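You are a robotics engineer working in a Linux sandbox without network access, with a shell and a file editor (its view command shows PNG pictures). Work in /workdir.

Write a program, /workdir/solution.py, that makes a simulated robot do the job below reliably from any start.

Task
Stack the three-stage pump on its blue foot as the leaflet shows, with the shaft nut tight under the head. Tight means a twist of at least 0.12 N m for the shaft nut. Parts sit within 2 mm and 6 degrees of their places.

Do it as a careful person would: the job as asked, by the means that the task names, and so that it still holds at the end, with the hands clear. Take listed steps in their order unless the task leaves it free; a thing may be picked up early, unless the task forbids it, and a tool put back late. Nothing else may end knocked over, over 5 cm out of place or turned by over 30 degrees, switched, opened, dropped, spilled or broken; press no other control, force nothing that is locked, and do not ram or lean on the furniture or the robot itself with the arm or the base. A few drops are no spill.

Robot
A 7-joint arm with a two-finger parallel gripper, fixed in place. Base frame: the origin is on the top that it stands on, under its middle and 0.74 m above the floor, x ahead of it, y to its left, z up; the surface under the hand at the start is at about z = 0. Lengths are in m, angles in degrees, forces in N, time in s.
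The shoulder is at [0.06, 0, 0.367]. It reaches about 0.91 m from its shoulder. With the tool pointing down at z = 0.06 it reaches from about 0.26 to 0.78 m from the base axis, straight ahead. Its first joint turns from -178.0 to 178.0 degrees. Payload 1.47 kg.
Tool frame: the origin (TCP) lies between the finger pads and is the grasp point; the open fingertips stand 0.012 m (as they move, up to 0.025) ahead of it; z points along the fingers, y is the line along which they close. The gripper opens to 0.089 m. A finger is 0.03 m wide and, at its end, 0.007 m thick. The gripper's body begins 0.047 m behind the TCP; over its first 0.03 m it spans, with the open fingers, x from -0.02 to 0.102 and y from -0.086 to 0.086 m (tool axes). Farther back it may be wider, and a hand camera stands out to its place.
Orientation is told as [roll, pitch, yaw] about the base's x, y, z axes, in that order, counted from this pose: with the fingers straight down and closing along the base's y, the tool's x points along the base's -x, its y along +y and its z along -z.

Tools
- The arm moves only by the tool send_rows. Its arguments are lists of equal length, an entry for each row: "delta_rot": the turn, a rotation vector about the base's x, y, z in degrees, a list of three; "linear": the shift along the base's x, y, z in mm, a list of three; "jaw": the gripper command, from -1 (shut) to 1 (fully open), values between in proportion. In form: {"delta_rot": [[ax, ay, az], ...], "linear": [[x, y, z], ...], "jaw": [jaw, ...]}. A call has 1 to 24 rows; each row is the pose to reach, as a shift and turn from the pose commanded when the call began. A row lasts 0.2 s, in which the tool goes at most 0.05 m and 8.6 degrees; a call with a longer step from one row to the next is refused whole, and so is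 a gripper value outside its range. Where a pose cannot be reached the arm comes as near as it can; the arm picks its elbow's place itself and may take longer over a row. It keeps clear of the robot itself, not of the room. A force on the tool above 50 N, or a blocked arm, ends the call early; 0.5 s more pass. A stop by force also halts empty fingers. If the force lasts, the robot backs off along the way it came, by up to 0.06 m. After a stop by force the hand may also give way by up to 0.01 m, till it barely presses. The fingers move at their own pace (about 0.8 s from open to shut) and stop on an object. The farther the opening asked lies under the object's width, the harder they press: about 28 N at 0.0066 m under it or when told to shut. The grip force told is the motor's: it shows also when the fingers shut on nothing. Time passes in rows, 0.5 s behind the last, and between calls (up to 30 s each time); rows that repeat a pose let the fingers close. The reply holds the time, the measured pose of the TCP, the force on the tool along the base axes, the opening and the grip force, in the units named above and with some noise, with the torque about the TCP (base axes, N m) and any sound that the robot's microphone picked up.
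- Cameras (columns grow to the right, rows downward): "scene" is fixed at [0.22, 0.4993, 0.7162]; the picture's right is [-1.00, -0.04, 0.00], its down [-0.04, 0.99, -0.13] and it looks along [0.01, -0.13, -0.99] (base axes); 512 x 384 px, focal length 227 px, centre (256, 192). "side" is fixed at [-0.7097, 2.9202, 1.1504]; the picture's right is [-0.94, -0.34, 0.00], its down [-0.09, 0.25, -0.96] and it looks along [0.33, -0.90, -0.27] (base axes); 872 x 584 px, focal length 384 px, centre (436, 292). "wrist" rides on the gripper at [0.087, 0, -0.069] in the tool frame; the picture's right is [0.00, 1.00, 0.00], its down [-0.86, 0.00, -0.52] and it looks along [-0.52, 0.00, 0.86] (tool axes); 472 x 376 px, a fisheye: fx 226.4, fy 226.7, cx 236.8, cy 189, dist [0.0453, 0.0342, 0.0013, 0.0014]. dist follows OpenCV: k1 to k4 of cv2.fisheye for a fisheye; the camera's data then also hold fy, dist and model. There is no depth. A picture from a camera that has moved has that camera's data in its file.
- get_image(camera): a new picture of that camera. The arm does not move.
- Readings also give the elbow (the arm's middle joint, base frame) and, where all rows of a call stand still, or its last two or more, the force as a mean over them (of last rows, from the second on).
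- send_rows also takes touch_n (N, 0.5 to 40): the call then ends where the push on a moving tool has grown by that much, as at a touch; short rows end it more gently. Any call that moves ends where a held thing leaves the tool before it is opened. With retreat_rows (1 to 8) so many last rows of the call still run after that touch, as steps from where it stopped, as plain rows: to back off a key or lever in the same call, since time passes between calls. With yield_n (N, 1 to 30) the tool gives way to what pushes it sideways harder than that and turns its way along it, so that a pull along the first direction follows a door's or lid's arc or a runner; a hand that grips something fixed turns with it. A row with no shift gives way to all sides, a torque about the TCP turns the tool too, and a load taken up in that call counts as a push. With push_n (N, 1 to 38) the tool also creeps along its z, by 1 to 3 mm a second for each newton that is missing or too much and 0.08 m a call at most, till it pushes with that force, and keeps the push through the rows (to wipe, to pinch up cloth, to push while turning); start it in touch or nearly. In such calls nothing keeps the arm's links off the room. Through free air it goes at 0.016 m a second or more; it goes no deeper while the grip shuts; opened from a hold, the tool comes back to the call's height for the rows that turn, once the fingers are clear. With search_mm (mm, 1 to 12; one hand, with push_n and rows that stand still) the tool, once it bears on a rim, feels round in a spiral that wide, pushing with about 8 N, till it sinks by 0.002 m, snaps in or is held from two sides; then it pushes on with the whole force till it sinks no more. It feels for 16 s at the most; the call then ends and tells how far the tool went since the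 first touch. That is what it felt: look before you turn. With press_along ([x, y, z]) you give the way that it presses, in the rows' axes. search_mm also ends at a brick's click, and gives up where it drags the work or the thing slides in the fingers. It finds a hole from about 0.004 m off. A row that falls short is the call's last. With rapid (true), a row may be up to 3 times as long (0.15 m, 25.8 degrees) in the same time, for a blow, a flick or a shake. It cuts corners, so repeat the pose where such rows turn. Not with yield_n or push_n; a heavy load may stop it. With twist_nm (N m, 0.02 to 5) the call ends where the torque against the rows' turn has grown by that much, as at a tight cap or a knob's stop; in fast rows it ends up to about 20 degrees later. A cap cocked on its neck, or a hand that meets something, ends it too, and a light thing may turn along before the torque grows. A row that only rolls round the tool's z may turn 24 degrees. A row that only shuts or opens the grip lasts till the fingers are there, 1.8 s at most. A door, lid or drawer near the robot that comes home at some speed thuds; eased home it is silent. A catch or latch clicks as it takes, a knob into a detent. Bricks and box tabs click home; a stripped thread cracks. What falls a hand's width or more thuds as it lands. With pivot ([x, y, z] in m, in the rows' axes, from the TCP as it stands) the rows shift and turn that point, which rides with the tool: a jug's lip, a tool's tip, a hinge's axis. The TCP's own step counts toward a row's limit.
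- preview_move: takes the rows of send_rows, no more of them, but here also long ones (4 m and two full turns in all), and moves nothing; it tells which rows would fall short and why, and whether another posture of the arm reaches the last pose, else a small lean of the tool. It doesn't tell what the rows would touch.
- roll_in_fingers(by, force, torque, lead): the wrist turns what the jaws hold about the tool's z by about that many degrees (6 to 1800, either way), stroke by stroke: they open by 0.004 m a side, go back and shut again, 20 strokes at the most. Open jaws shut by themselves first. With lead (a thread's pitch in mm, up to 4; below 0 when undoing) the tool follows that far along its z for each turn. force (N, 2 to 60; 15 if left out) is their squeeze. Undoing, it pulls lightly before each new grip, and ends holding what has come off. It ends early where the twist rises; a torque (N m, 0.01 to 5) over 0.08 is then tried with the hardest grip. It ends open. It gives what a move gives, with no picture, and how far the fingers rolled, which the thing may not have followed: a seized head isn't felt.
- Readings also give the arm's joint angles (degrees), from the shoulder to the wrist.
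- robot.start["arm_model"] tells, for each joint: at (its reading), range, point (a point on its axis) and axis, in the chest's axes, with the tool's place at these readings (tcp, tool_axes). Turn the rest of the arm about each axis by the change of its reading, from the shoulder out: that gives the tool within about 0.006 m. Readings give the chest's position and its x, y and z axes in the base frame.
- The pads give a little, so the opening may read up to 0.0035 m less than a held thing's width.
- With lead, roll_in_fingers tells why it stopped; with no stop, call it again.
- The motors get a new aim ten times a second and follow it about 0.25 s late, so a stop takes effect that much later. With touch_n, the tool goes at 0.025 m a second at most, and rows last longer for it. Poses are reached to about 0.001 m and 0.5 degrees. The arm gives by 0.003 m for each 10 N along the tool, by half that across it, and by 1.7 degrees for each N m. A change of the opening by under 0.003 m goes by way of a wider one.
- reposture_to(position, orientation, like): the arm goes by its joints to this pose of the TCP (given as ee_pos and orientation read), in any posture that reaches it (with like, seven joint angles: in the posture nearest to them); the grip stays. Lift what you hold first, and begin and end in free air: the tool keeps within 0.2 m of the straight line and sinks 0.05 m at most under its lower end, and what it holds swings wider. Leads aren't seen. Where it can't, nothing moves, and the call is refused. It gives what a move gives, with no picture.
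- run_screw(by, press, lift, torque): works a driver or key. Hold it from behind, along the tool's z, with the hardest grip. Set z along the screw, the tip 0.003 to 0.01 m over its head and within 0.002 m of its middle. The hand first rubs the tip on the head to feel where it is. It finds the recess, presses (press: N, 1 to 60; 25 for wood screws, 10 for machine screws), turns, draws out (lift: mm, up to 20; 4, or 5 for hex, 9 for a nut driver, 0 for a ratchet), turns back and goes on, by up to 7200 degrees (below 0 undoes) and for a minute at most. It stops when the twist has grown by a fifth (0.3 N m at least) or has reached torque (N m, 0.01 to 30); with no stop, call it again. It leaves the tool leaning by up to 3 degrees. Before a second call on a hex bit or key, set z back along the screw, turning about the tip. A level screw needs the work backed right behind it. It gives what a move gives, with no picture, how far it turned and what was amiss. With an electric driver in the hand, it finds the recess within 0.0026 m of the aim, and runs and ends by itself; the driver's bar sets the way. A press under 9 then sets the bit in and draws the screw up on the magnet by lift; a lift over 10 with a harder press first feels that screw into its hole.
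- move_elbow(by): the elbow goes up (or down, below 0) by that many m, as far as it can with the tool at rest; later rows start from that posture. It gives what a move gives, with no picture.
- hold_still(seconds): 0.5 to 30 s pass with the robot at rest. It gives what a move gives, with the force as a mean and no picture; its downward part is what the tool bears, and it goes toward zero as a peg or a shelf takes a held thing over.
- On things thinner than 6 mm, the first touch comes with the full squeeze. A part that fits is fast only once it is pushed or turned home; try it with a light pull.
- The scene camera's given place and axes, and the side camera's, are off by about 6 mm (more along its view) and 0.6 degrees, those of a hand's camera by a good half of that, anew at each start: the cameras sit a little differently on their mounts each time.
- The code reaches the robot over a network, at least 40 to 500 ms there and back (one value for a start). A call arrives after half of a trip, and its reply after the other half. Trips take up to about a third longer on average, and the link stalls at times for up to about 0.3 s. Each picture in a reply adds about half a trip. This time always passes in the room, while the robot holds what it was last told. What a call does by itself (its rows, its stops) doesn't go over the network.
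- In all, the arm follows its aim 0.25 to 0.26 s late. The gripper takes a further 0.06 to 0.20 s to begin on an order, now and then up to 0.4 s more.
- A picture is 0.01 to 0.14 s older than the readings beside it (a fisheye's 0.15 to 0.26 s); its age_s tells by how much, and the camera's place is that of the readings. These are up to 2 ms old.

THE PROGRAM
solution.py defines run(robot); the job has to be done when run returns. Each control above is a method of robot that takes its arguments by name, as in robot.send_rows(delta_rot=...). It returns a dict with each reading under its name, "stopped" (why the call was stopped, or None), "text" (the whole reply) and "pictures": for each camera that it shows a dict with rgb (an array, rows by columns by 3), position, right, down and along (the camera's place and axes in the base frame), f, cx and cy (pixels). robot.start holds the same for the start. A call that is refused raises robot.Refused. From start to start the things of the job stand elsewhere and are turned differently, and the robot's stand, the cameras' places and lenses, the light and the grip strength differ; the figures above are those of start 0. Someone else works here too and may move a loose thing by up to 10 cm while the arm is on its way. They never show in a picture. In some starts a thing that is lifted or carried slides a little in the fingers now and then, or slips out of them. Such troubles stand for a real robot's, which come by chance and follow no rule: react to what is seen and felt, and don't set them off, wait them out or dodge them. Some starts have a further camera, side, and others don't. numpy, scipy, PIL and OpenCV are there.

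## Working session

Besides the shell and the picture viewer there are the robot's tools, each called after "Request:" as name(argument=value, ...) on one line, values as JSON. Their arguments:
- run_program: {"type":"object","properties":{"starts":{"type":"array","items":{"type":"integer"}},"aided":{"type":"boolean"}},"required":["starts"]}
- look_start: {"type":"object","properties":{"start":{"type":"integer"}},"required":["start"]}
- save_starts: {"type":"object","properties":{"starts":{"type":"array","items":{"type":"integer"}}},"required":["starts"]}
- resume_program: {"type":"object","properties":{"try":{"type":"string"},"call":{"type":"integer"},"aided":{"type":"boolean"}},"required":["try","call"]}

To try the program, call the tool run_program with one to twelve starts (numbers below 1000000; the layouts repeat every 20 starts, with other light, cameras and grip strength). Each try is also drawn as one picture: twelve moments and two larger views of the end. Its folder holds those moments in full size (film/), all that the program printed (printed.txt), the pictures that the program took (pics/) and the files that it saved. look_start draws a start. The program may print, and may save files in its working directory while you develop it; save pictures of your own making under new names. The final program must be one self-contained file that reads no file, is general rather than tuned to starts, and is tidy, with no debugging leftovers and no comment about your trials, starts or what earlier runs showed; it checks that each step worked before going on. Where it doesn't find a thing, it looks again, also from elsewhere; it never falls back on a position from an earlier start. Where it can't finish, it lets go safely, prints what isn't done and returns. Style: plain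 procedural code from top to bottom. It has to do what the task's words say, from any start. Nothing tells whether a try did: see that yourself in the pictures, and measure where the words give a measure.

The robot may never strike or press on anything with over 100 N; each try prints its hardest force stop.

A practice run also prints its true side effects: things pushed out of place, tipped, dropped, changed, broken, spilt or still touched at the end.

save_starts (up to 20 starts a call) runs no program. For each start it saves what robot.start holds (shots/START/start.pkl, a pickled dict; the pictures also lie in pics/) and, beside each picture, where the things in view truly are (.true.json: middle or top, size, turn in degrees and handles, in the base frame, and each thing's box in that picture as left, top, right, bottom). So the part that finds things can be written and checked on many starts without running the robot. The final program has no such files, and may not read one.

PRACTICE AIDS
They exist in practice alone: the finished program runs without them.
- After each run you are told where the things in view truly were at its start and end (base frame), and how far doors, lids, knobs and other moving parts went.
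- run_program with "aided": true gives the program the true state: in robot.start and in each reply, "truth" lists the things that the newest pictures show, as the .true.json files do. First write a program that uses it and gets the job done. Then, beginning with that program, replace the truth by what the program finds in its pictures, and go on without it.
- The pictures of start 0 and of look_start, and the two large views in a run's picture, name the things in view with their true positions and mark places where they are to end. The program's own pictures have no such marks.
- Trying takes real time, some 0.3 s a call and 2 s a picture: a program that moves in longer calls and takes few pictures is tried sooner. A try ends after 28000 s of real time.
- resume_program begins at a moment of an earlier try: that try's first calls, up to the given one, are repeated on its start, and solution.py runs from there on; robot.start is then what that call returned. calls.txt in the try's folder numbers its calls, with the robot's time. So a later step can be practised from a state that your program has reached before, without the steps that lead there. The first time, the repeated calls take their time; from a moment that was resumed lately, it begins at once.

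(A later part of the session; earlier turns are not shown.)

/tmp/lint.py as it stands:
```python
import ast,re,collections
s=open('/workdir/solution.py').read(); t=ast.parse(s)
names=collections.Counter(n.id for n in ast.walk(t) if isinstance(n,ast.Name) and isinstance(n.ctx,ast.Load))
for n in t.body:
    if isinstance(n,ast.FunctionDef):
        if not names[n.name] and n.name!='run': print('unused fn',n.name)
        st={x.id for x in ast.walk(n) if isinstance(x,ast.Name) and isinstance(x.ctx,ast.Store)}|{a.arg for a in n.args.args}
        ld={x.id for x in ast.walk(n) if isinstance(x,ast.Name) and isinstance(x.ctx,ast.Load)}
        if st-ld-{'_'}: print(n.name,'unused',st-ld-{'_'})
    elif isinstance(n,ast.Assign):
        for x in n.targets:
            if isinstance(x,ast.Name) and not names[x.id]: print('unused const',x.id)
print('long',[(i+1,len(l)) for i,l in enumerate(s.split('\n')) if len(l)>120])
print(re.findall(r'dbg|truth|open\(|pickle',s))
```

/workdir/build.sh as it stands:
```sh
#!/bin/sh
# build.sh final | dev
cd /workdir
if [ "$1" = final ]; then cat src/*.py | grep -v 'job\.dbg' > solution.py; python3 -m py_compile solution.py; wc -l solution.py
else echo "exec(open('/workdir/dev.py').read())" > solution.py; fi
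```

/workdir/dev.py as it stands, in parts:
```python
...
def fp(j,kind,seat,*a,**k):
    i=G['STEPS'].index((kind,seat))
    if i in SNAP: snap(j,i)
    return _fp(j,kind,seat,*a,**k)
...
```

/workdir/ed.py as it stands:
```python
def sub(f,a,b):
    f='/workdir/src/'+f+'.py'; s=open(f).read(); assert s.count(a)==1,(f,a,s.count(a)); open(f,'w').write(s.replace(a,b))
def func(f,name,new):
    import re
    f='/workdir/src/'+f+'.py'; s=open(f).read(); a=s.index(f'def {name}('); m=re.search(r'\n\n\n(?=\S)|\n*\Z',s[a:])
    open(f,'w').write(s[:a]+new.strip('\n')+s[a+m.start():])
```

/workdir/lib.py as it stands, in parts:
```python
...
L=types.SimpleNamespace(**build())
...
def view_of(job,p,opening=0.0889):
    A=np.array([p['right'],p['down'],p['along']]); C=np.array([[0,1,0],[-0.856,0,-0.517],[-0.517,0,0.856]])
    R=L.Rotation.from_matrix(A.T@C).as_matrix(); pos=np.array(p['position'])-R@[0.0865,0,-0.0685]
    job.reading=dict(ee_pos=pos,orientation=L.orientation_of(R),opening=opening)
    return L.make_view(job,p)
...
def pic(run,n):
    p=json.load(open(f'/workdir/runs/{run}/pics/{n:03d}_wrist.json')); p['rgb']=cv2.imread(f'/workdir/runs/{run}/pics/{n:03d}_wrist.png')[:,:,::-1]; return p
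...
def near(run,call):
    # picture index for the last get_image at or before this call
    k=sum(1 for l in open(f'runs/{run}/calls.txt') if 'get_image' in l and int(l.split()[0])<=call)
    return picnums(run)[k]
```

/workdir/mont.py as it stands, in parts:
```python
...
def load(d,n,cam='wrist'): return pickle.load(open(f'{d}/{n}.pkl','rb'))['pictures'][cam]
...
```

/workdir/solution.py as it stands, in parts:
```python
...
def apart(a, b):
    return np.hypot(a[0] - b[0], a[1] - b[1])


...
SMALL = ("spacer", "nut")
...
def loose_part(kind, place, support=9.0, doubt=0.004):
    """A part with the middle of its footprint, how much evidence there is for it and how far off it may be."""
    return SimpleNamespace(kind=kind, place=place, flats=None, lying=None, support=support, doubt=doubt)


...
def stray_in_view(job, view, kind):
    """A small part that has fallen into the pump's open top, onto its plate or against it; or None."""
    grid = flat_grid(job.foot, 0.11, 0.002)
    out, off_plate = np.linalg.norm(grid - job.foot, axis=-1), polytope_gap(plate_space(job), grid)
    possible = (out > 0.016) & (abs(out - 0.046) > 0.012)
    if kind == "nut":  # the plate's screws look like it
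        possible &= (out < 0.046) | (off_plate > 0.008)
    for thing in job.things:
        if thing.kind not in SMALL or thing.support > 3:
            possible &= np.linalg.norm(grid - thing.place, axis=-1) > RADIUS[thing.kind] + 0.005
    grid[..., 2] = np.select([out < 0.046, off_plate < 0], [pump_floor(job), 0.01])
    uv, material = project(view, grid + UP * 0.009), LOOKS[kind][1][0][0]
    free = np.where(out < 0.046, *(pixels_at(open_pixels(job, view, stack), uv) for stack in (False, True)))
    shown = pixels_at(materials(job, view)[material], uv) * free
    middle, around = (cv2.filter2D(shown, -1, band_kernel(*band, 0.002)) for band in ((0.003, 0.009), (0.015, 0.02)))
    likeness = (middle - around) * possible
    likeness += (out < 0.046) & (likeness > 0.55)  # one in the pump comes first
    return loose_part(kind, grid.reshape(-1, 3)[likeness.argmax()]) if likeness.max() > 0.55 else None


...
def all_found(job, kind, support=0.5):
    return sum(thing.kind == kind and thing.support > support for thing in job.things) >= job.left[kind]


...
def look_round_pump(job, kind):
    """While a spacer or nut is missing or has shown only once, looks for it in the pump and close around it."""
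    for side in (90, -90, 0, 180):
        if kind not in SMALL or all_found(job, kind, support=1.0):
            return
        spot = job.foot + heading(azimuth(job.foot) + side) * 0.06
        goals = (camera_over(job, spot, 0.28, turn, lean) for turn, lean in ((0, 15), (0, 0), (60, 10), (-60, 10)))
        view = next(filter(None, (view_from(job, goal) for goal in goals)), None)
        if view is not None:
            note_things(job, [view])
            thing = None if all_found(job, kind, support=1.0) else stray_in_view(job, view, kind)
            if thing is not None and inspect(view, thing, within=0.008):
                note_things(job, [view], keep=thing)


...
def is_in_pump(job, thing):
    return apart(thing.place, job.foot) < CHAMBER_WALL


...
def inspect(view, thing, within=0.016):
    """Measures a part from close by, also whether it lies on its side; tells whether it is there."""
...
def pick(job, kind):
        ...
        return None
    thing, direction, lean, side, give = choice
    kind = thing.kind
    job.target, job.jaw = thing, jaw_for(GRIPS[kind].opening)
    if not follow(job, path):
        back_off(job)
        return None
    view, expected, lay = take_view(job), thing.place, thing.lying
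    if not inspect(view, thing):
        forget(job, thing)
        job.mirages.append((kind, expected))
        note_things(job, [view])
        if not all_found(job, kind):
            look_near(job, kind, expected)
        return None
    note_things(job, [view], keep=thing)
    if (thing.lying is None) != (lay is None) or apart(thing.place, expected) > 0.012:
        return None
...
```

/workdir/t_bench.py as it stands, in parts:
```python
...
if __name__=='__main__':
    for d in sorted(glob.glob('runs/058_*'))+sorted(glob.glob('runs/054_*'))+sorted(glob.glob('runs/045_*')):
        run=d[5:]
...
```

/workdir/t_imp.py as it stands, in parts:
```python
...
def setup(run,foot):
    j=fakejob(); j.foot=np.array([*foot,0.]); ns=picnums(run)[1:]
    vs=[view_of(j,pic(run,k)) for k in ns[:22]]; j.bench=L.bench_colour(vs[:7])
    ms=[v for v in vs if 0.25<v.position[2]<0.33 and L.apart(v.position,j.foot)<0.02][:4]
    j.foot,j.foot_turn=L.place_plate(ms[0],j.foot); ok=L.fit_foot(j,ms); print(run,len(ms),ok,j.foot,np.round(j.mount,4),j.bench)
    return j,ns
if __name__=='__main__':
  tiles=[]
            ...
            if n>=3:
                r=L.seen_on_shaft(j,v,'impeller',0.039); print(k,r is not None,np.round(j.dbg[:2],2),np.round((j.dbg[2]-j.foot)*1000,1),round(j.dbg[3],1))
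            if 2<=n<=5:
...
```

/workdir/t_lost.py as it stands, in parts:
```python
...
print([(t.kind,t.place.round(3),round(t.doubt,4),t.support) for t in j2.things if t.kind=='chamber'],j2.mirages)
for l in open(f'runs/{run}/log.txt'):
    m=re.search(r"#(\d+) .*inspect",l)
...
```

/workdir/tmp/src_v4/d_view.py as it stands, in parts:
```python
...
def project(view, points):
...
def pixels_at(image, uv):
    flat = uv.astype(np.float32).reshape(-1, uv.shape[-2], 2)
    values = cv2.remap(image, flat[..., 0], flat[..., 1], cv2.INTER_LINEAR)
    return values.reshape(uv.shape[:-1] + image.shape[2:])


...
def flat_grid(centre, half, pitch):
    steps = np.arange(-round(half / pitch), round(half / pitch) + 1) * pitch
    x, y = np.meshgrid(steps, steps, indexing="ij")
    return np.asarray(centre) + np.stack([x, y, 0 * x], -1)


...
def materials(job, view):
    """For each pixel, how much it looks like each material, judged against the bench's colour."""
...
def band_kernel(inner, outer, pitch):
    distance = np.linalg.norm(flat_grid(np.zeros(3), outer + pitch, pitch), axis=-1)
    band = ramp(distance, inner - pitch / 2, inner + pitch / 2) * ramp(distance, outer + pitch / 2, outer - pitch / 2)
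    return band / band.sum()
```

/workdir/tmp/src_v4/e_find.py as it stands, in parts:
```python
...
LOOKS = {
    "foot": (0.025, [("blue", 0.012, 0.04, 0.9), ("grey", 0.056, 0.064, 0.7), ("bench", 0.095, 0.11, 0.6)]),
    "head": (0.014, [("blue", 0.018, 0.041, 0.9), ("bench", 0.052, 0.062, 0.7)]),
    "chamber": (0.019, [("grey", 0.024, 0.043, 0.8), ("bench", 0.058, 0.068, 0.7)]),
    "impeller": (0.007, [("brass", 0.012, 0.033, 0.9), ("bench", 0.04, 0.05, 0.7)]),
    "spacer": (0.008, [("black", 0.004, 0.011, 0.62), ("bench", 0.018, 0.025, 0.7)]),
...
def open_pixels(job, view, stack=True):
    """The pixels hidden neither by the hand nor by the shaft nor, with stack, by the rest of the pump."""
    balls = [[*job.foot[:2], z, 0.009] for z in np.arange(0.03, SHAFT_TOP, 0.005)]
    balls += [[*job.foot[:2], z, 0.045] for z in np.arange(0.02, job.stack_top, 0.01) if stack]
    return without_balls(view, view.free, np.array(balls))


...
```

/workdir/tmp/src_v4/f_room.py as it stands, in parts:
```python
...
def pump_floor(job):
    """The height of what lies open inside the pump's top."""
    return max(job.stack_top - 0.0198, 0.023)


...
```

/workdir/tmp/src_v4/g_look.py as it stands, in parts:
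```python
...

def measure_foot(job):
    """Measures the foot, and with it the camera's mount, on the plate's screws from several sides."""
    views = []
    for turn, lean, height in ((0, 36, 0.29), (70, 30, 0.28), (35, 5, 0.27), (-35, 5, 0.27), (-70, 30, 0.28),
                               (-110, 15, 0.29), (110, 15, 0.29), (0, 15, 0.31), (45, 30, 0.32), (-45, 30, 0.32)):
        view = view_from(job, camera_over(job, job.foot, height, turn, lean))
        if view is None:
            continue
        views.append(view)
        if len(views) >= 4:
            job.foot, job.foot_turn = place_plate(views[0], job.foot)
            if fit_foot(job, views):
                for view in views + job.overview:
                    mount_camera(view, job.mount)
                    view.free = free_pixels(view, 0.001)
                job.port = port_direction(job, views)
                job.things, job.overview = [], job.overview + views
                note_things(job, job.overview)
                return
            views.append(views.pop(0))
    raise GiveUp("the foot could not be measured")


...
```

View /workdir/tmp/m.png

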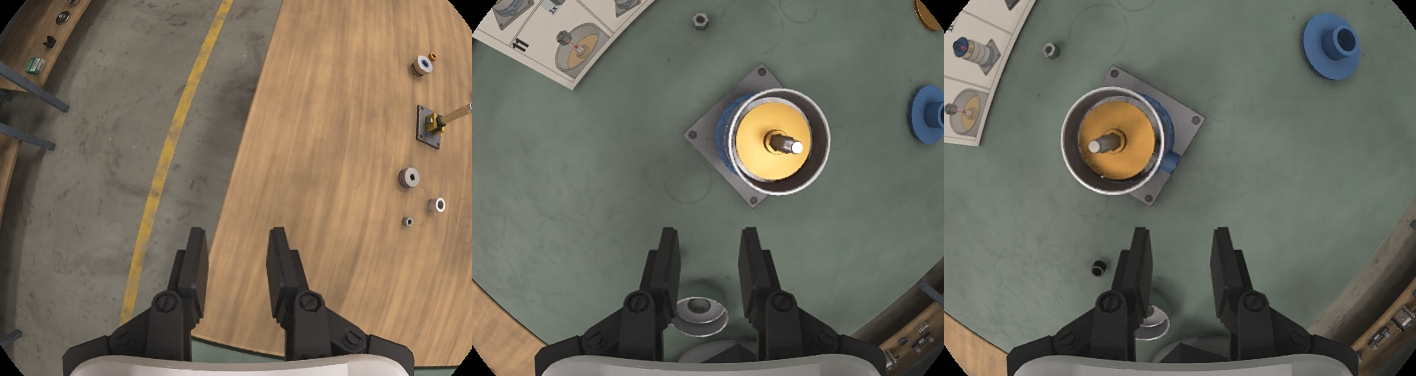

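```bash
cd /workdir; nproc; grep -H -A1 "stray_in_view" runs/0[4-6]*/log.txt | grep -A1 "stray_in_view.*\[\-\?[0-9.]*, " | cut -c1-210 | grep -v '^--' | head -40
cat > t_fp.py <<'EOF'
from t_imp import *
import re,multiprocessing as mp
def one(run):
    out=[]
    try:
        lines=open(f'runs/{run}/log.txt').read().split('\n')
        m=[l for l in lines if ' measure_foot ' in l][0]; foot=eval(re.search(r'\(\[.*?\]',m).group(0)[1:])
        import io,contextlib
        with contextlib.redirect_stdout(io.StringIO()): j,ns=setup(run,(foot[0]/1000,foot[1]/1000))
        j.port=0; n=0
        for l in lines:
            if 'seen_on_shaft' in l and "(True, 'impeller', True" in l:
                j.stack_top=0.066+0.032*n; kind='spacer' if n<2 else 'nut'; n+=1
                v=view_of(j,pic(run,near(run,int(l.split()[0][1:]))),0.034); out.append((run,kind,j.stack_top,{**vars(j)},v))
        c=int(m.split()[0][1:]); j.stack_top=0.033
        for k in [k for k in ns if k<=near(run,c)][-4:]: out.append((run,'spacer',0.033,{**vars(j)},view_of(j,pic(run,k))))
    except Exception as e: print(run,repr(e))
    return out
if __name__=='__main__':
    runs=[r.split('/')[-1] for r in sorted(glob.glob('runs/058_*')+glob.glob('runs/064_*')+glob.glob('runs/066_*'))]
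    with mp.Pool() as p: res=sum(p.map(one,runs),[])
    pickle.dump(res,open('tmp/fp.pkl','wb')); print(len(res))
EOF
time OMP_NUM_THREADS=1 python3 t_fp.py
```

```text
2
runs/048_start521/log.txt:#231 t331 stray_in_view [0.0s] ([50.0, -54.0, 10.0], 0.78)
runs/048_start521/log.txt-#231 t331 inspect (True, 'spacer', [0.34, 0.99], (66.0), [319.1, -417.6, 10.0], None, 'TRUE [319.0, -418.0, 21.0] yaw -25.0 tilt 90')
runs/049_start523/log.txt:#105 t147 stray_in_view [0.0s] ([-18.0, 26.0, 23.0], 0.87)
runs/049_start523/log.txt-#105 t147 inspect (True, 'spacer', [0.64, 0.57], None, [413.5, 354.3, 23.0], None, 'TRUE [417.0, 355.0, 31.0] yaw 149.0 tilt 0')
runs/051_start523/log.txt:#105 t146 stray_in_view [0.0s] ([-18.0, 26.0, 23.0], 0.93)
runs/051_start523/log.txt-#105 t146 inspect (True, 'spacer', [0.64, 0.54], None, [413.5, 354.4, 23.0], None, 'TRUE [417.0, 355.0, 31.0] yaw 149.0 tilt 0')
runs/052_start526/log.txt:#99 t131 stray_in_view [0.0s] ([-16.0, 28.0, 23.0], 0.69)
runs/052_start526/log.txt-#99 t131 inspect (True, 'spacer', [0.32, 0.48], (24.0), [456.5, -44.6, 23.0], None, 'TRUE [455.0, -46.0, 34.0] yaw -158.0 tilt 90')
runs/054_start540/log.txt:#100 t147 stray_in_view [0.0s] ([-56.0, -22.0, 10.0], 0.5)
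runs/054_start540/log.txt-#100 t147 inspect (False, 'spacer', [0.18, 0.29], None, [274.1, 243.4, 10.0], None, 'TRUE [311.0, 354.0, 11.0] yaw 179.0 tilt 90')
runs/054_start540/log.txt:#104 t150 stray_in_view [0.0s] ([-18.0, 88.0, 0.0], 0.49)
runs/054_start540/log.txt-#104 t150 inspect (True, 'spacer', [0.27, 0.64], (90.0), [310.6, 354.8, 0.0], None, 'TRUE [311.0, 354.0, 11.0] yaw 179.0 tilt 90')
runs/054_start540/log.txt:#356 t563 stray_in_view [0.0s] ([-20.0, 96.0, 0.0], 0.48)
runs/054_start540/log.txt-#356 t563 inspect (True, 'spacer', [0.36, 0.74], (90.0), [310.7, 355.0, 0.0], None, 'TRUE [311.0, 354.0, 11.0] yaw 179.0 tilt 90')
runs/054_start540/log.txt:#389 t610 stray_in_view [0.0s] ([-20.0, 96.0, 0.0], 0.49)
runs/054_start540/log.txt-#389 t610 inspect (True, 'spacer', [0.35, 0.72], (0.0), [308.9, 359.8, 0.0], None, 'TRUE [311.0, 354.0, 11.0] yaw 179.0 tilt 90')
runs/054_start541/log.txt:#447 t796 stray_in_view [0.1s] ([60.0, -96.0, 0.0], 0.78)
runs/054_start541/log.txt-#447 t796 inspect (True, 'nut', [1.63, 0.57], None, [329.6, -457.1, 0.0], (26.5), 'TRUE [329.0, -458.0, 8.0] yaw -154.0 tilt 0')
runs/054_start542/log.txt:#88 t120 stray_in_view [0.0s] ([108.0, 80.0, 0.0], 0.51)
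runs/054_start542/log.txt-#88 t120 inspect (True, 'spacer', [0.44], None, [649.7, 9.1, 0.0], None, 'TRUE [612.0, 64.0, 8.0] yaw 122.0 tilt 0')
runs/054_start544/log.txt:#79 t112 stray_in_view [0.0s] ([110.0, 50.0, 0.0], 0.91)
runs/054_start544/log.txt-#79 t112 inspect (True, 'spacer', [0.62], None, [542.4, 380.4, 0.0], None, 'TRUE [543.0, 380.0, 8.0] yaw -160.0 tilt 180')
runs/054_start544/log.txt:#211 t312 stray_in_view [0.1s] ([110.0, -18.0, 0.0], 0.57)
runs/054_start544/log.txt-#211 t312 inspect (True, 'spacer', [0.43], None, [542.2, 311.9, 0.0], None, 'TRUE [524.0, 178.0, 11.0] yaw -26.0 tilt 90')
runs/054_start547/log.txt:#248 t366 stray_in_view [0.0s] ([-12.0, -30.0, 46.2], 0.69)
runs/054_start547/log.txt-#248 t366 inspect (True, 'spacer', [0.38, 0.62], (102.0), [260.4, -492.7, 46.2], None, 'TRUE [260.0, -493.0, 56.0] yaw -169.0 tilt 90')
runs/054_start550/log.txt:#116 t175 stray_in_view [0.0s] ([0.0, 30.0, 23.0], 0.97)
runs/054_start550/log.txt-#116 t175 inspect (True, 'spacer', [0.43, 0.44], (174.0), [398.5, 99.9, 23.0], None, 'TRUE [399.0, 97.0, 31.0] yaw 39.0 tilt 0')
runs/054_start550/log.txt:#278 t454 stray_in_view [0.0s] ([36.0, 110.0, 0.0], 0.67)
runs/054_start550/log.txt-#278 t454 inspect (True, 'spacer', [0.31], None, [432.4, 183.4, 0.0], None, 'TRUE [434.0, 187.0, 11.0] yaw -38.0 tilt 90')
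runs/054_start550/log.txt:#447 t736 stray_in_view [0.1s] ([-64.0, 48.0, 0.0], 0.79)
runs/054_start550/log.txt-#447 t736 inspect (True, 'spacer', [0.36, 0.78], (114.0), [333.5, 118.8, 0.0], None, 'TRUE [333.0, 119.0, 11.0] yaw -154.0 tilt 90')
runs/054_start550/log.txt:#487 t800 stray_in_view [0.0s] ([-60.0, 52.0, 0.0], 0.81)
runs/054_start550/log.txt-#487 t800 inspect (True, 'spacer', [0.35, 0.78], (132.0), [336.4, 123.6, 0.0], None, 'TRUE [337.0, 123.0, 11.0] yaw -135.0 tilt 90')
runs/054_start550/log.txt:#652 t1072 stray_in_view [0.0s] ([-64.0, 14.0, 10.0], 0.69)
runs/054_start550/log.txt-#652 t1072 inspect (True, 'nut', [0.13, 0.4], (54.0), [336.1, 78.2, 10.0], None, 'TRUE [488.0, 127.0, 9.0] yaw 60.0 tilt 90')
runs/054_start550/log.txt:#763 t1174 stray_in_view [0.0s] ([-66.0, 12.0, 10.0], 0.67)
runs/054_start550/log.txt-#763 t1174 inspect (True, 'nut', [0.7, 0.42], None, [324.5, 71.1, 10.0], (53.4), 'TRUE [488.0, 127.0, 9.0] yaw 60.0 tilt 90')
runs/054_start550/log.txt:#920 t1364 stray_in_view [0.0s] ([-64.0, 14.0, 10.0], 0.69)
runs/054_start550/log.txt-#920 t1364 inspect (True, 'nut', [0.17, 0.44], (54.0), [335.8, 78.3, 10.0], None, 'TRUE [488.0, 127.0, 9.0] yaw 60.0 tilt 90')
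058_start606 IndexError('list index out of range')
173grep: warning: stray \ before -

real	0m15.805s
user	0m22.348s
sys	0m5.249s
```

```bash
cd /workdir; cat > t_fp2.py <<'EOF'
from t_imp import *
import re,io,contextlib,os
from types import SimpleNamespace as NS
if not os.path.exists('tmp/fp2.pkl'):
    extra=[]
    for run,foot,top,calls,tag in (('049_start523',None,0.033,[105],'P'),('052_start526',None,0.033,[99],'P'),('054_start547',None,0.066,[248],'P'),('054_start550',None,0.033,[116],'P'),('066_start801',None,0.066,[179,183,187,191],'P'),('067_start919',(330,-335),0.098,[292,335,339,343,347,403],'N')):
        if foot is None: foot=eval(re.search(r'\(\[.*?\]',[l for l in open(f'runs/{run}/log.txt') if ' measure_foot ' in l][0]).group(0)[1:])
        with contextlib.redirect_stdout(io.StringIO()): j,ns=setup(run,(foot[0]/1000,foot[1]/1000))
        j.stack_top=top; j.port=0
        for c in calls: extra.append((tag+run+'#'+str(c),'spacer',top,{**vars(j)},view_of(j,pic(run,near(run,c)),0.031)))
    pickle.dump(extra,open('tmp/fp2.pkl','wb'))
def like(job,view,kind,rin,floor):
    grid=L.flat_grid(job.foot,0.11,0.002); out=np.linalg.norm(grid-job.foot,axis=-1)
    grid[...,2]=L.pump_floor(job)
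    uv,material=L.project(view,grid+L.UP*0.009),L.LOOKS[kind][1][0][0]
    free=L.pixels_at(L.open_pixels(job,view,False),uv); shown=L.pixels_at(L.materials(job,view)[material],uv)*free
    clear=((out<rin)|(out>0.046)).astype(np.float32)
    m,a=(cv2.filter2D(shown*clear,-1,k)/np.maximum(cv2.filter2D(clear,-1,k),floor) for k in (L.band_kernel(0.003,0.009,0.002),L.band_kernel(0.015,0.02,0.002)))
    l=(m-a)*((out>0.016)&(out<0.034)); return l.max(),out.ravel()[l.argmax()]
V=[(0.05,0.4),(0.033,0.45),(0.031,0.45),(0.031,0.55),(0.029,0.4)]
for tag,kind,top,j,v in pickle.load(open('tmp/fp2.pkl','rb')): print(tag,[ '%.2f@%d'%(a,b*1000) for a,b in (like(NS(**j),v,kind,*x) for x in V)])
res=pickle.load(open('tmp/fp.pkl','rb'))
for key in sorted({(r[1],round(r[2],3)) for r in res}):
    a=np.array([[like(NS(**j),v,kind,*x)[0] for x in V] for tag,kind,top,j,v in res if (kind,round(top,3))==key]); print(key,len(a),'max',np.round(a.max(0),2),'>0.55:',(a>0.55).sum(0))
EOF
python3 t_fp2.py
```

```text
Traceback (most recent call last):
  File "/workdir/t_fp2.py", line 7, in <module>
    if foot is None: foot=eval(re.search(r'\(\[.*?\]',[l for l in open(f'runs/{run}/log.txt') if ' measure_foot ' in l][0]).group(0)[1:])
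                                                      ~~~~~~~~~~~~~~~~~~~~~~~~~~~~~~~~~~~~~~~~~~~~~~~~~~~~~~~~~~~~~~~~~^^^
IndexError: list index out of range
```

```bash
cd /workdir; python3 - <<'EOF'
s=open('t_fp2.py').read()
a=s.index("        if foot is None"); b=s.index("    pickle.dump(extra")
s=s[:a]+'''        try:
            if foot is None: foot=eval(re.search(r'\\(\\[.*?\\]',[l for l in open(f'runs/{run}/log.txt') if ' measure_foot ' in l][0]).group(0)[1:])
            with contextlib.redirect_stdout(io.StringIO()): j,ns=setup(run,(foot[0]/1000,foot[1]/1000))
            j.stack_top=top; j.port=0
            for c in calls: extra.append((tag+run+'#'+str(c),'spacer',top,{**vars(j)},view_of(j,pic(run,near(run,c)),0.031)))
        except Exception as e: print('skip',run,repr(e))
'''+s[b:]
open('t_fp2.py','w').write(s)
EOF
python3 t_fp2.py
```

```text
skip 049_start523 IndexError('list index out of range')
skip 052_start526 IndexError('list index out of range')
P054_start547#248 ['0.73@30', '0.81@27', '0.79@27', '0.80@27', '0.78@27']
P054_start550#116 ['0.91@30', '0.91@27', '0.89@27', '0.89@27', '0.88@27']
P066_start801#179 ['0.71@20', '0.90@24', '0.89@24', '0.89@24', '0.87@24']
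P066_start801#183 ['0.28@33', '0.54@26', '0.50@26', '0.50@26', '0.48@26']
P066_start801#187 ['0.72@20', '0.88@24', '0.87@24', '0.87@24', '0.85@24']
P066_start801#191 ['0.49@22', '0.58@24', '0.55@22', '0.55@22', '0.54@22']
N067_start919#292 ['0.35@33', '0.12@33', '0.08@32', '0.07@32', '0.03@31']
N067_start919#335 ['0.30@33', '0.06@33', '0.00@17', '0.00@17', '0.00@17']
N067_start919#339 ['0.52@33', '0.53@33', '0.34@33', '0.27@33', '0.17@32']
N067_start919#343 ['0.69@33', '0.77@33', '0.58@32', '0.47@32', '0.42@31']
N067_start919#347 ['0.40@33', '0.24@32', '0.12@31', '0.11@29', '0.05@29']
N067_start919#403 ['0.42@33', '0.30@32', '0.12@32', '0.11@30', '0.07@30']
('nut', 0.13) 24 max [0.15 0.16 0.12 0.12 0.  ] >0.55: [0 0 0 0 0]
('spacer', 0.033) 100 max [0.1 0.  0.  0.  0. ] >0.55: [0 0 0 0 0]
('spacer', 0.066) 25 max [0.52 0.37 0.22 0.18 0.13] >0.55: [0 0 0 0 0]
('spacer', 0.098) 24 max [0.48 0.46 0.33 0.26 0.19] >0.55: [0 0 0 0 0]
```

```bash
cd /workdir; cat > tmp/e4.py <<'EOF'
from ed import *
sub('e_find','''    shown = pixels_at(materials(job, view)[material], uv) * free
    middle, around = (cv2.filter2D(shown, -1, band_kernel(*band, 0.002)) for band in ((0.003, 0.009), (0.015, 0.02)))
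''','''    off_wall = ((out < 0.029) | (out > 0.046)).astype(np.float32)  # the wall's inside is dark with shade
    shown = pixels_at(materials(job, view)[material], uv) * free * off_wall
    middle, around = (cv2.filter2D(shown, -1, kernel) / np.maximum(cv2.filter2D(off_wall, -1, kernel), 0.55)
                      for kernel in (band_kernel(0.003, 0.009, 0.002), band_kernel(0.015, 0.02, 0.002)))
''')
sub('e_find','flats=None, lying=None, support=support, doubt=doubt)','flats=None, lying=None, support=support, doubt=doubt, visits=0)')
sub('g_look','''    """While a spacer or nut is missing or has shown only once, looks for it in the pump and close around it."""
    for side in (90, -90, 0, 180):
        if kind not in SMALL or all_found(job, kind, support=1.0):''','''    """While a spacer or nut has not shown clearly, looks for it in the pump and close around it."""
    for side in (90, -90, 0, 180):
        if kind not in SMALL or all_found(job, kind, support=0.8):''')
sub('g_look','''None if all_found(job, kind, support=1.0) else''','''None if all_found(job, kind, support=0.8) else''')
sub('h_pick','''    if not inspect(view, thing):
        forget''','''    thing.visits += 1
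    if not inspect(view, thing) or thing.visits > 4 and is_in_pump(job, thing):
        forget''')
EOF
PYTHONPATH=/workdir python3 tmp/e4.py; cat > t_fp3.py <<'EOF'
from t_imp import *
from types import SimpleNamespace as NS
for tag,kind,top,j,v in pickle.load(open('tmp/fp2.pkl','rb')):
    j=NS(**j); t=L.stray_in_view(j,v,kind); print(tag,round(float(j.dbg),2),t and (np.round((t.place-j.foot)*1000).tolist(),L.inspect(v,t,within=0.008),np.round((t.place-j.foot)*1000).tolist(),t.lying))
for tag,kind,top,j,v in pickle.load(open('tmp/fp.pkl','rb')):
    j=NS(**j); t=L.stray_in_view(j,v,kind)
    if t and L.apart(t.place,j.foot)<0.075: print('near',tag,kind,top,round(float(j.dbg),2),np.round((t.place-j.foot)*1000),L.inspect(v,t,within=0.008))
EOF
python3 t_fp3.py | head -40; ./build.sh final; python3 /tmp/lint.py; grep -n "SimpleNamespace(kind" solution.py
```

```text
P054_start547#248 0.79 ([-8.0, -26.0, 46.0], True, [-10.0, -27.0, 46.0], np.float64(102.0))
P054_start550#116 0.83 ([0.0, 28.0, 23.0], True, [-1.0, 30.0, 23.0], None)
P066_start801#179 0.87 ([-4.0, -24.0, 46.0], True, [-4.0, -23.0, 46.0], np.float64(0.0))
P066_start801#183 0.76 ([30.0, -100.0, 0.0], True, [30.0, -101.0, 0.0], np.float64(108.0))
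P066_start801#187 0.85 ([-4.0, -24.0, 46.0], True, [-4.0, -23.0, 46.0], np.float64(0.0))
P066_start801#191 0.75 ([30.0, -106.0, 0.0], True, [31.0, -102.0, 0.0], np.float64(102.0))
N067_start919#292 0.16 None
N067_start919#335 0.2 None
N067_start919#339 0.21 None
N067_start919#343 0.3 None
N067_start919#347 0.26 None
N067_start919#403 0.21 None
near 058_start604 spacer 0.033 0.62 [ 22. -56.  10.] True
near 058_start614 spacer 0.033 0.67 [-24. -56.  10.] True
near 058_start617 spacer 0.033 0.62 [-24. -56.  10.] True
near 058_start618 spacer 0.033 0.59 [ 22. -56.  10.] True
near 064_start772 spacer 0.033 0.66 [ 22. -56.  10.] True
near 066_start810 spacer 0.098 0.62 [-26. -54.  10.] False
1623 solution.py
long []
[]
382:    return SimpleNamespace(kind=kind, place=place, flats=None, lying=None, support=support, doubt=doubt, visits=0)
1029:    held = SimpleNamespace(kind=thing.kind, offset=axes.T @ (thing.place - position), askew=thing.lying is not None,
```

```bash
cd /workdir; cat > t_fp4.py <<'EOF'
from t_imp import *
from types import SimpleNamespace as NS
O={}; exec(compile(''.join(open(f).read() for f in sorted(glob.glob('tmp/src_v3/*.py'))),'o','exec'),O)
tiles=[]
for tag,kind,top,j,v in pickle.load(open('tmp/fp.pkl','rb')):
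    j=NS(**j); t=L.stray_in_view(j,v,kind); new=float(j.dbg); o=O['stray_in_view'](j,v,kind); old=float(j.dbg)
    f=lambda t:t is not None and L.apart(t.place,j.foot)<0.075
    if f(t) or f(o):
        print(tag,top,np.round(v.position-j.foot,2),'new',round(new,2),t and np.round((t.place-j.foot)*1000),'old',round(old,2),o and np.round((o.place-j.foot)*1000))
        t=t if f(t) else o
        im=v.lens['rgb'].copy(); cv2.circle(im,L.project(v,t.place+L.UP*0.008).round().astype(int).tolist(),10,(255,0,0),1)
        u,w=L.project(v,j.foot+L.UP*0.02).round().astype(int); tiles.append(cv2.resize(cv2.copyMakeBorder(im,80,80,80,80,0)[w:w+160,u:u+160],None,fx=2,fy=2,interpolation=cv2.INTER_CUBIC))
cv2.imwrite('tmp/m.png',np.hstack(tiles[:2]+tiles[-2:])[:,:,::-1])
EOF
python3 t_fp4.py
```

```text
058_start603 0.033 [ 0.   -0.    0.28] new 0.54 None old 0.56 [ 22. -56.  10.]
058_start604 0.033 [-0.    0.    0.28] new 0.62 [ 22. -56.  10.] old 0.63 [ 22. -56.  10.]
058_start614 0.033 [-0.   -0.01  0.28] new 0.67 [-24. -56.  10.] old 0.68 [-24. -56.  10.]
058_start617 0.033 [-0.    0.    0.27] new 0.62 [-24. -56.  10.] old 0.64 [-24. -56.  10.]
058_start618 0.033 [-0.    0.    0.28] new 0.59 [ 22. -56.  10.] old 0.61 [ 22. -56.  10.]
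064_start772 0.033 [-0.01 -0.01  0.28] new 0.66 [ 22. -56.  10.] old 0.68 [ 22. -56.  10.]
066_start810 0.098 [-0.02 -0.07  0.29] new 0.62 [-26. -54.  10.] old 0.61 [-26. -54.  10.]
066_start832 0.033 [0.   0.   0.27] new 0.54 None old 0.56 [ 22. -56.  10.]
```

View /workdir/tmp/m.png

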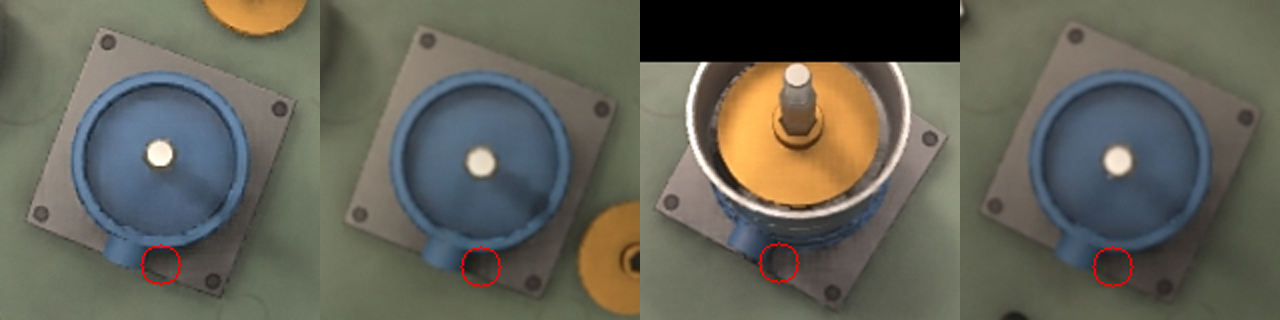

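```bash
cd /workdir; cat > tmp/e5.py <<'EOF'
from ed import *
sub('e_find','''    possible = (out > 0.016) & (abs(out - 0.046) > 0.012)
''','''    possible = (out > 0.016) & (out < 0.034) | (out > 0.064)
''')
sub('h_pick','thing.visits > 4 and is_in_pump(job, thing):','thing.visits > 4 and apart(thing.place, job.foot) < 0.08:')
EOF
PYTHONPATH=/workdir python3 tmp/e5.py; python3 t_fp3.py | head -30; ./build.sh final; python3 /tmp/lint.py; cp solution.py tmp/final_v5.py; rm -rf tmp/src_v5; cp -r src tmp/src_v5; diff tmp/final_v4.py tmp/final_v5.py
```

```text
P054_start547#248 0.79 ([-8.0, -26.0, 46.0], True, [-10.0, -27.0, 46.0], np.float64(102.0))
P054_start550#116 0.83 ([0.0, 28.0, 23.0], True, [-1.0, 30.0, 23.0], None)
P066_start801#179 0.87 ([-4.0, -24.0, 46.0], True, [-4.0, -23.0, 46.0], np.float64(0.0))
P066_start801#183 0.76 ([30.0, -100.0, 0.0], True, [30.0, -101.0, 0.0], np.float64(108.0))
P066_start801#187 0.85 ([-4.0, -24.0, 46.0], True, [-4.0, -23.0, 46.0], np.float64(0.0))
P066_start801#191 0.75 ([30.0, -106.0, 0.0], True, [31.0, -102.0, 0.0], np.float64(102.0))
N067_start919#292 0.16 None
N067_start919#335 0.2 None
N067_start919#339 0.21 None
N067_start919#343 0.3 None
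N067_start919#347 0.26 None
N067_start919#403 0.21 None
near 058_start614 spacer 0.033 0.57 [-28. -58.  10.] True
1623 solution.py
long []
[]
382c382
<     return SimpleNamespace(kind=kind, place=place, flats=None, lying=None, support=support, doubt=doubt)
---
>     return SimpleNamespace(kind=kind, place=place, flats=None, lying=None, support=support, doubt=doubt, visits=0)
422c422
<     possible = (out > 0.016) & (abs(out - 0.046) > 0.012)
---
>     possible = (out > 0.016) & (out < 0.034) | (out > 0.064)
431,432c431,434
<     shown = pixels_at(materials(job, view)[material], uv) * free
<     middle, around = (cv2.filter2D(shown, -1, band_kernel(*band, 0.002)) for band in ((0.003, 0.009), (0.015, 0.02)))
---
>     off_wall = ((out < 0.029) | (out > 0.046)).astype(np.float32)  # the wall's inside is dark with shade
>     shown = pixels_at(materials(job, view)[material], uv) * free * off_wall
>     middle, around = (cv2.filter2D(shown, -1, kernel) / np.maximum(cv2.filter2D(off_wall, -1, kernel), 0.55)
>                       for kernel in (band_kernel(0.003, 0.009, 0.002), band_kernel(0.015, 0.02, 0.002)))
957c959
<     """While a spacer or nut is missing or has shown only once, looks for it in the pump and close around it."""
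---
>     """While a spacer or nut has not shown clearly, looks for it in the pump and close around it."""
959c961
<         if kind not in SMALL or all_found(job, kind, support=1.0):
---
>         if kind not in SMALL or all_found(job, kind, support=0.8):
966c968
<             thing = None if all_found(job, kind, support=1.0) else stray_in_view(job, view, kind)
---
>             thing = None if all_found(job, kind, support=0.8) else stray_in_view(job, view, kind)
1179c1181,1182
<     if not inspect(view, thing):
---
>     thing.visits += 1
>     if not inspect(view, thing) or thing.visits > 4 and apart(thing.place, job.foot) < 0.08:
```

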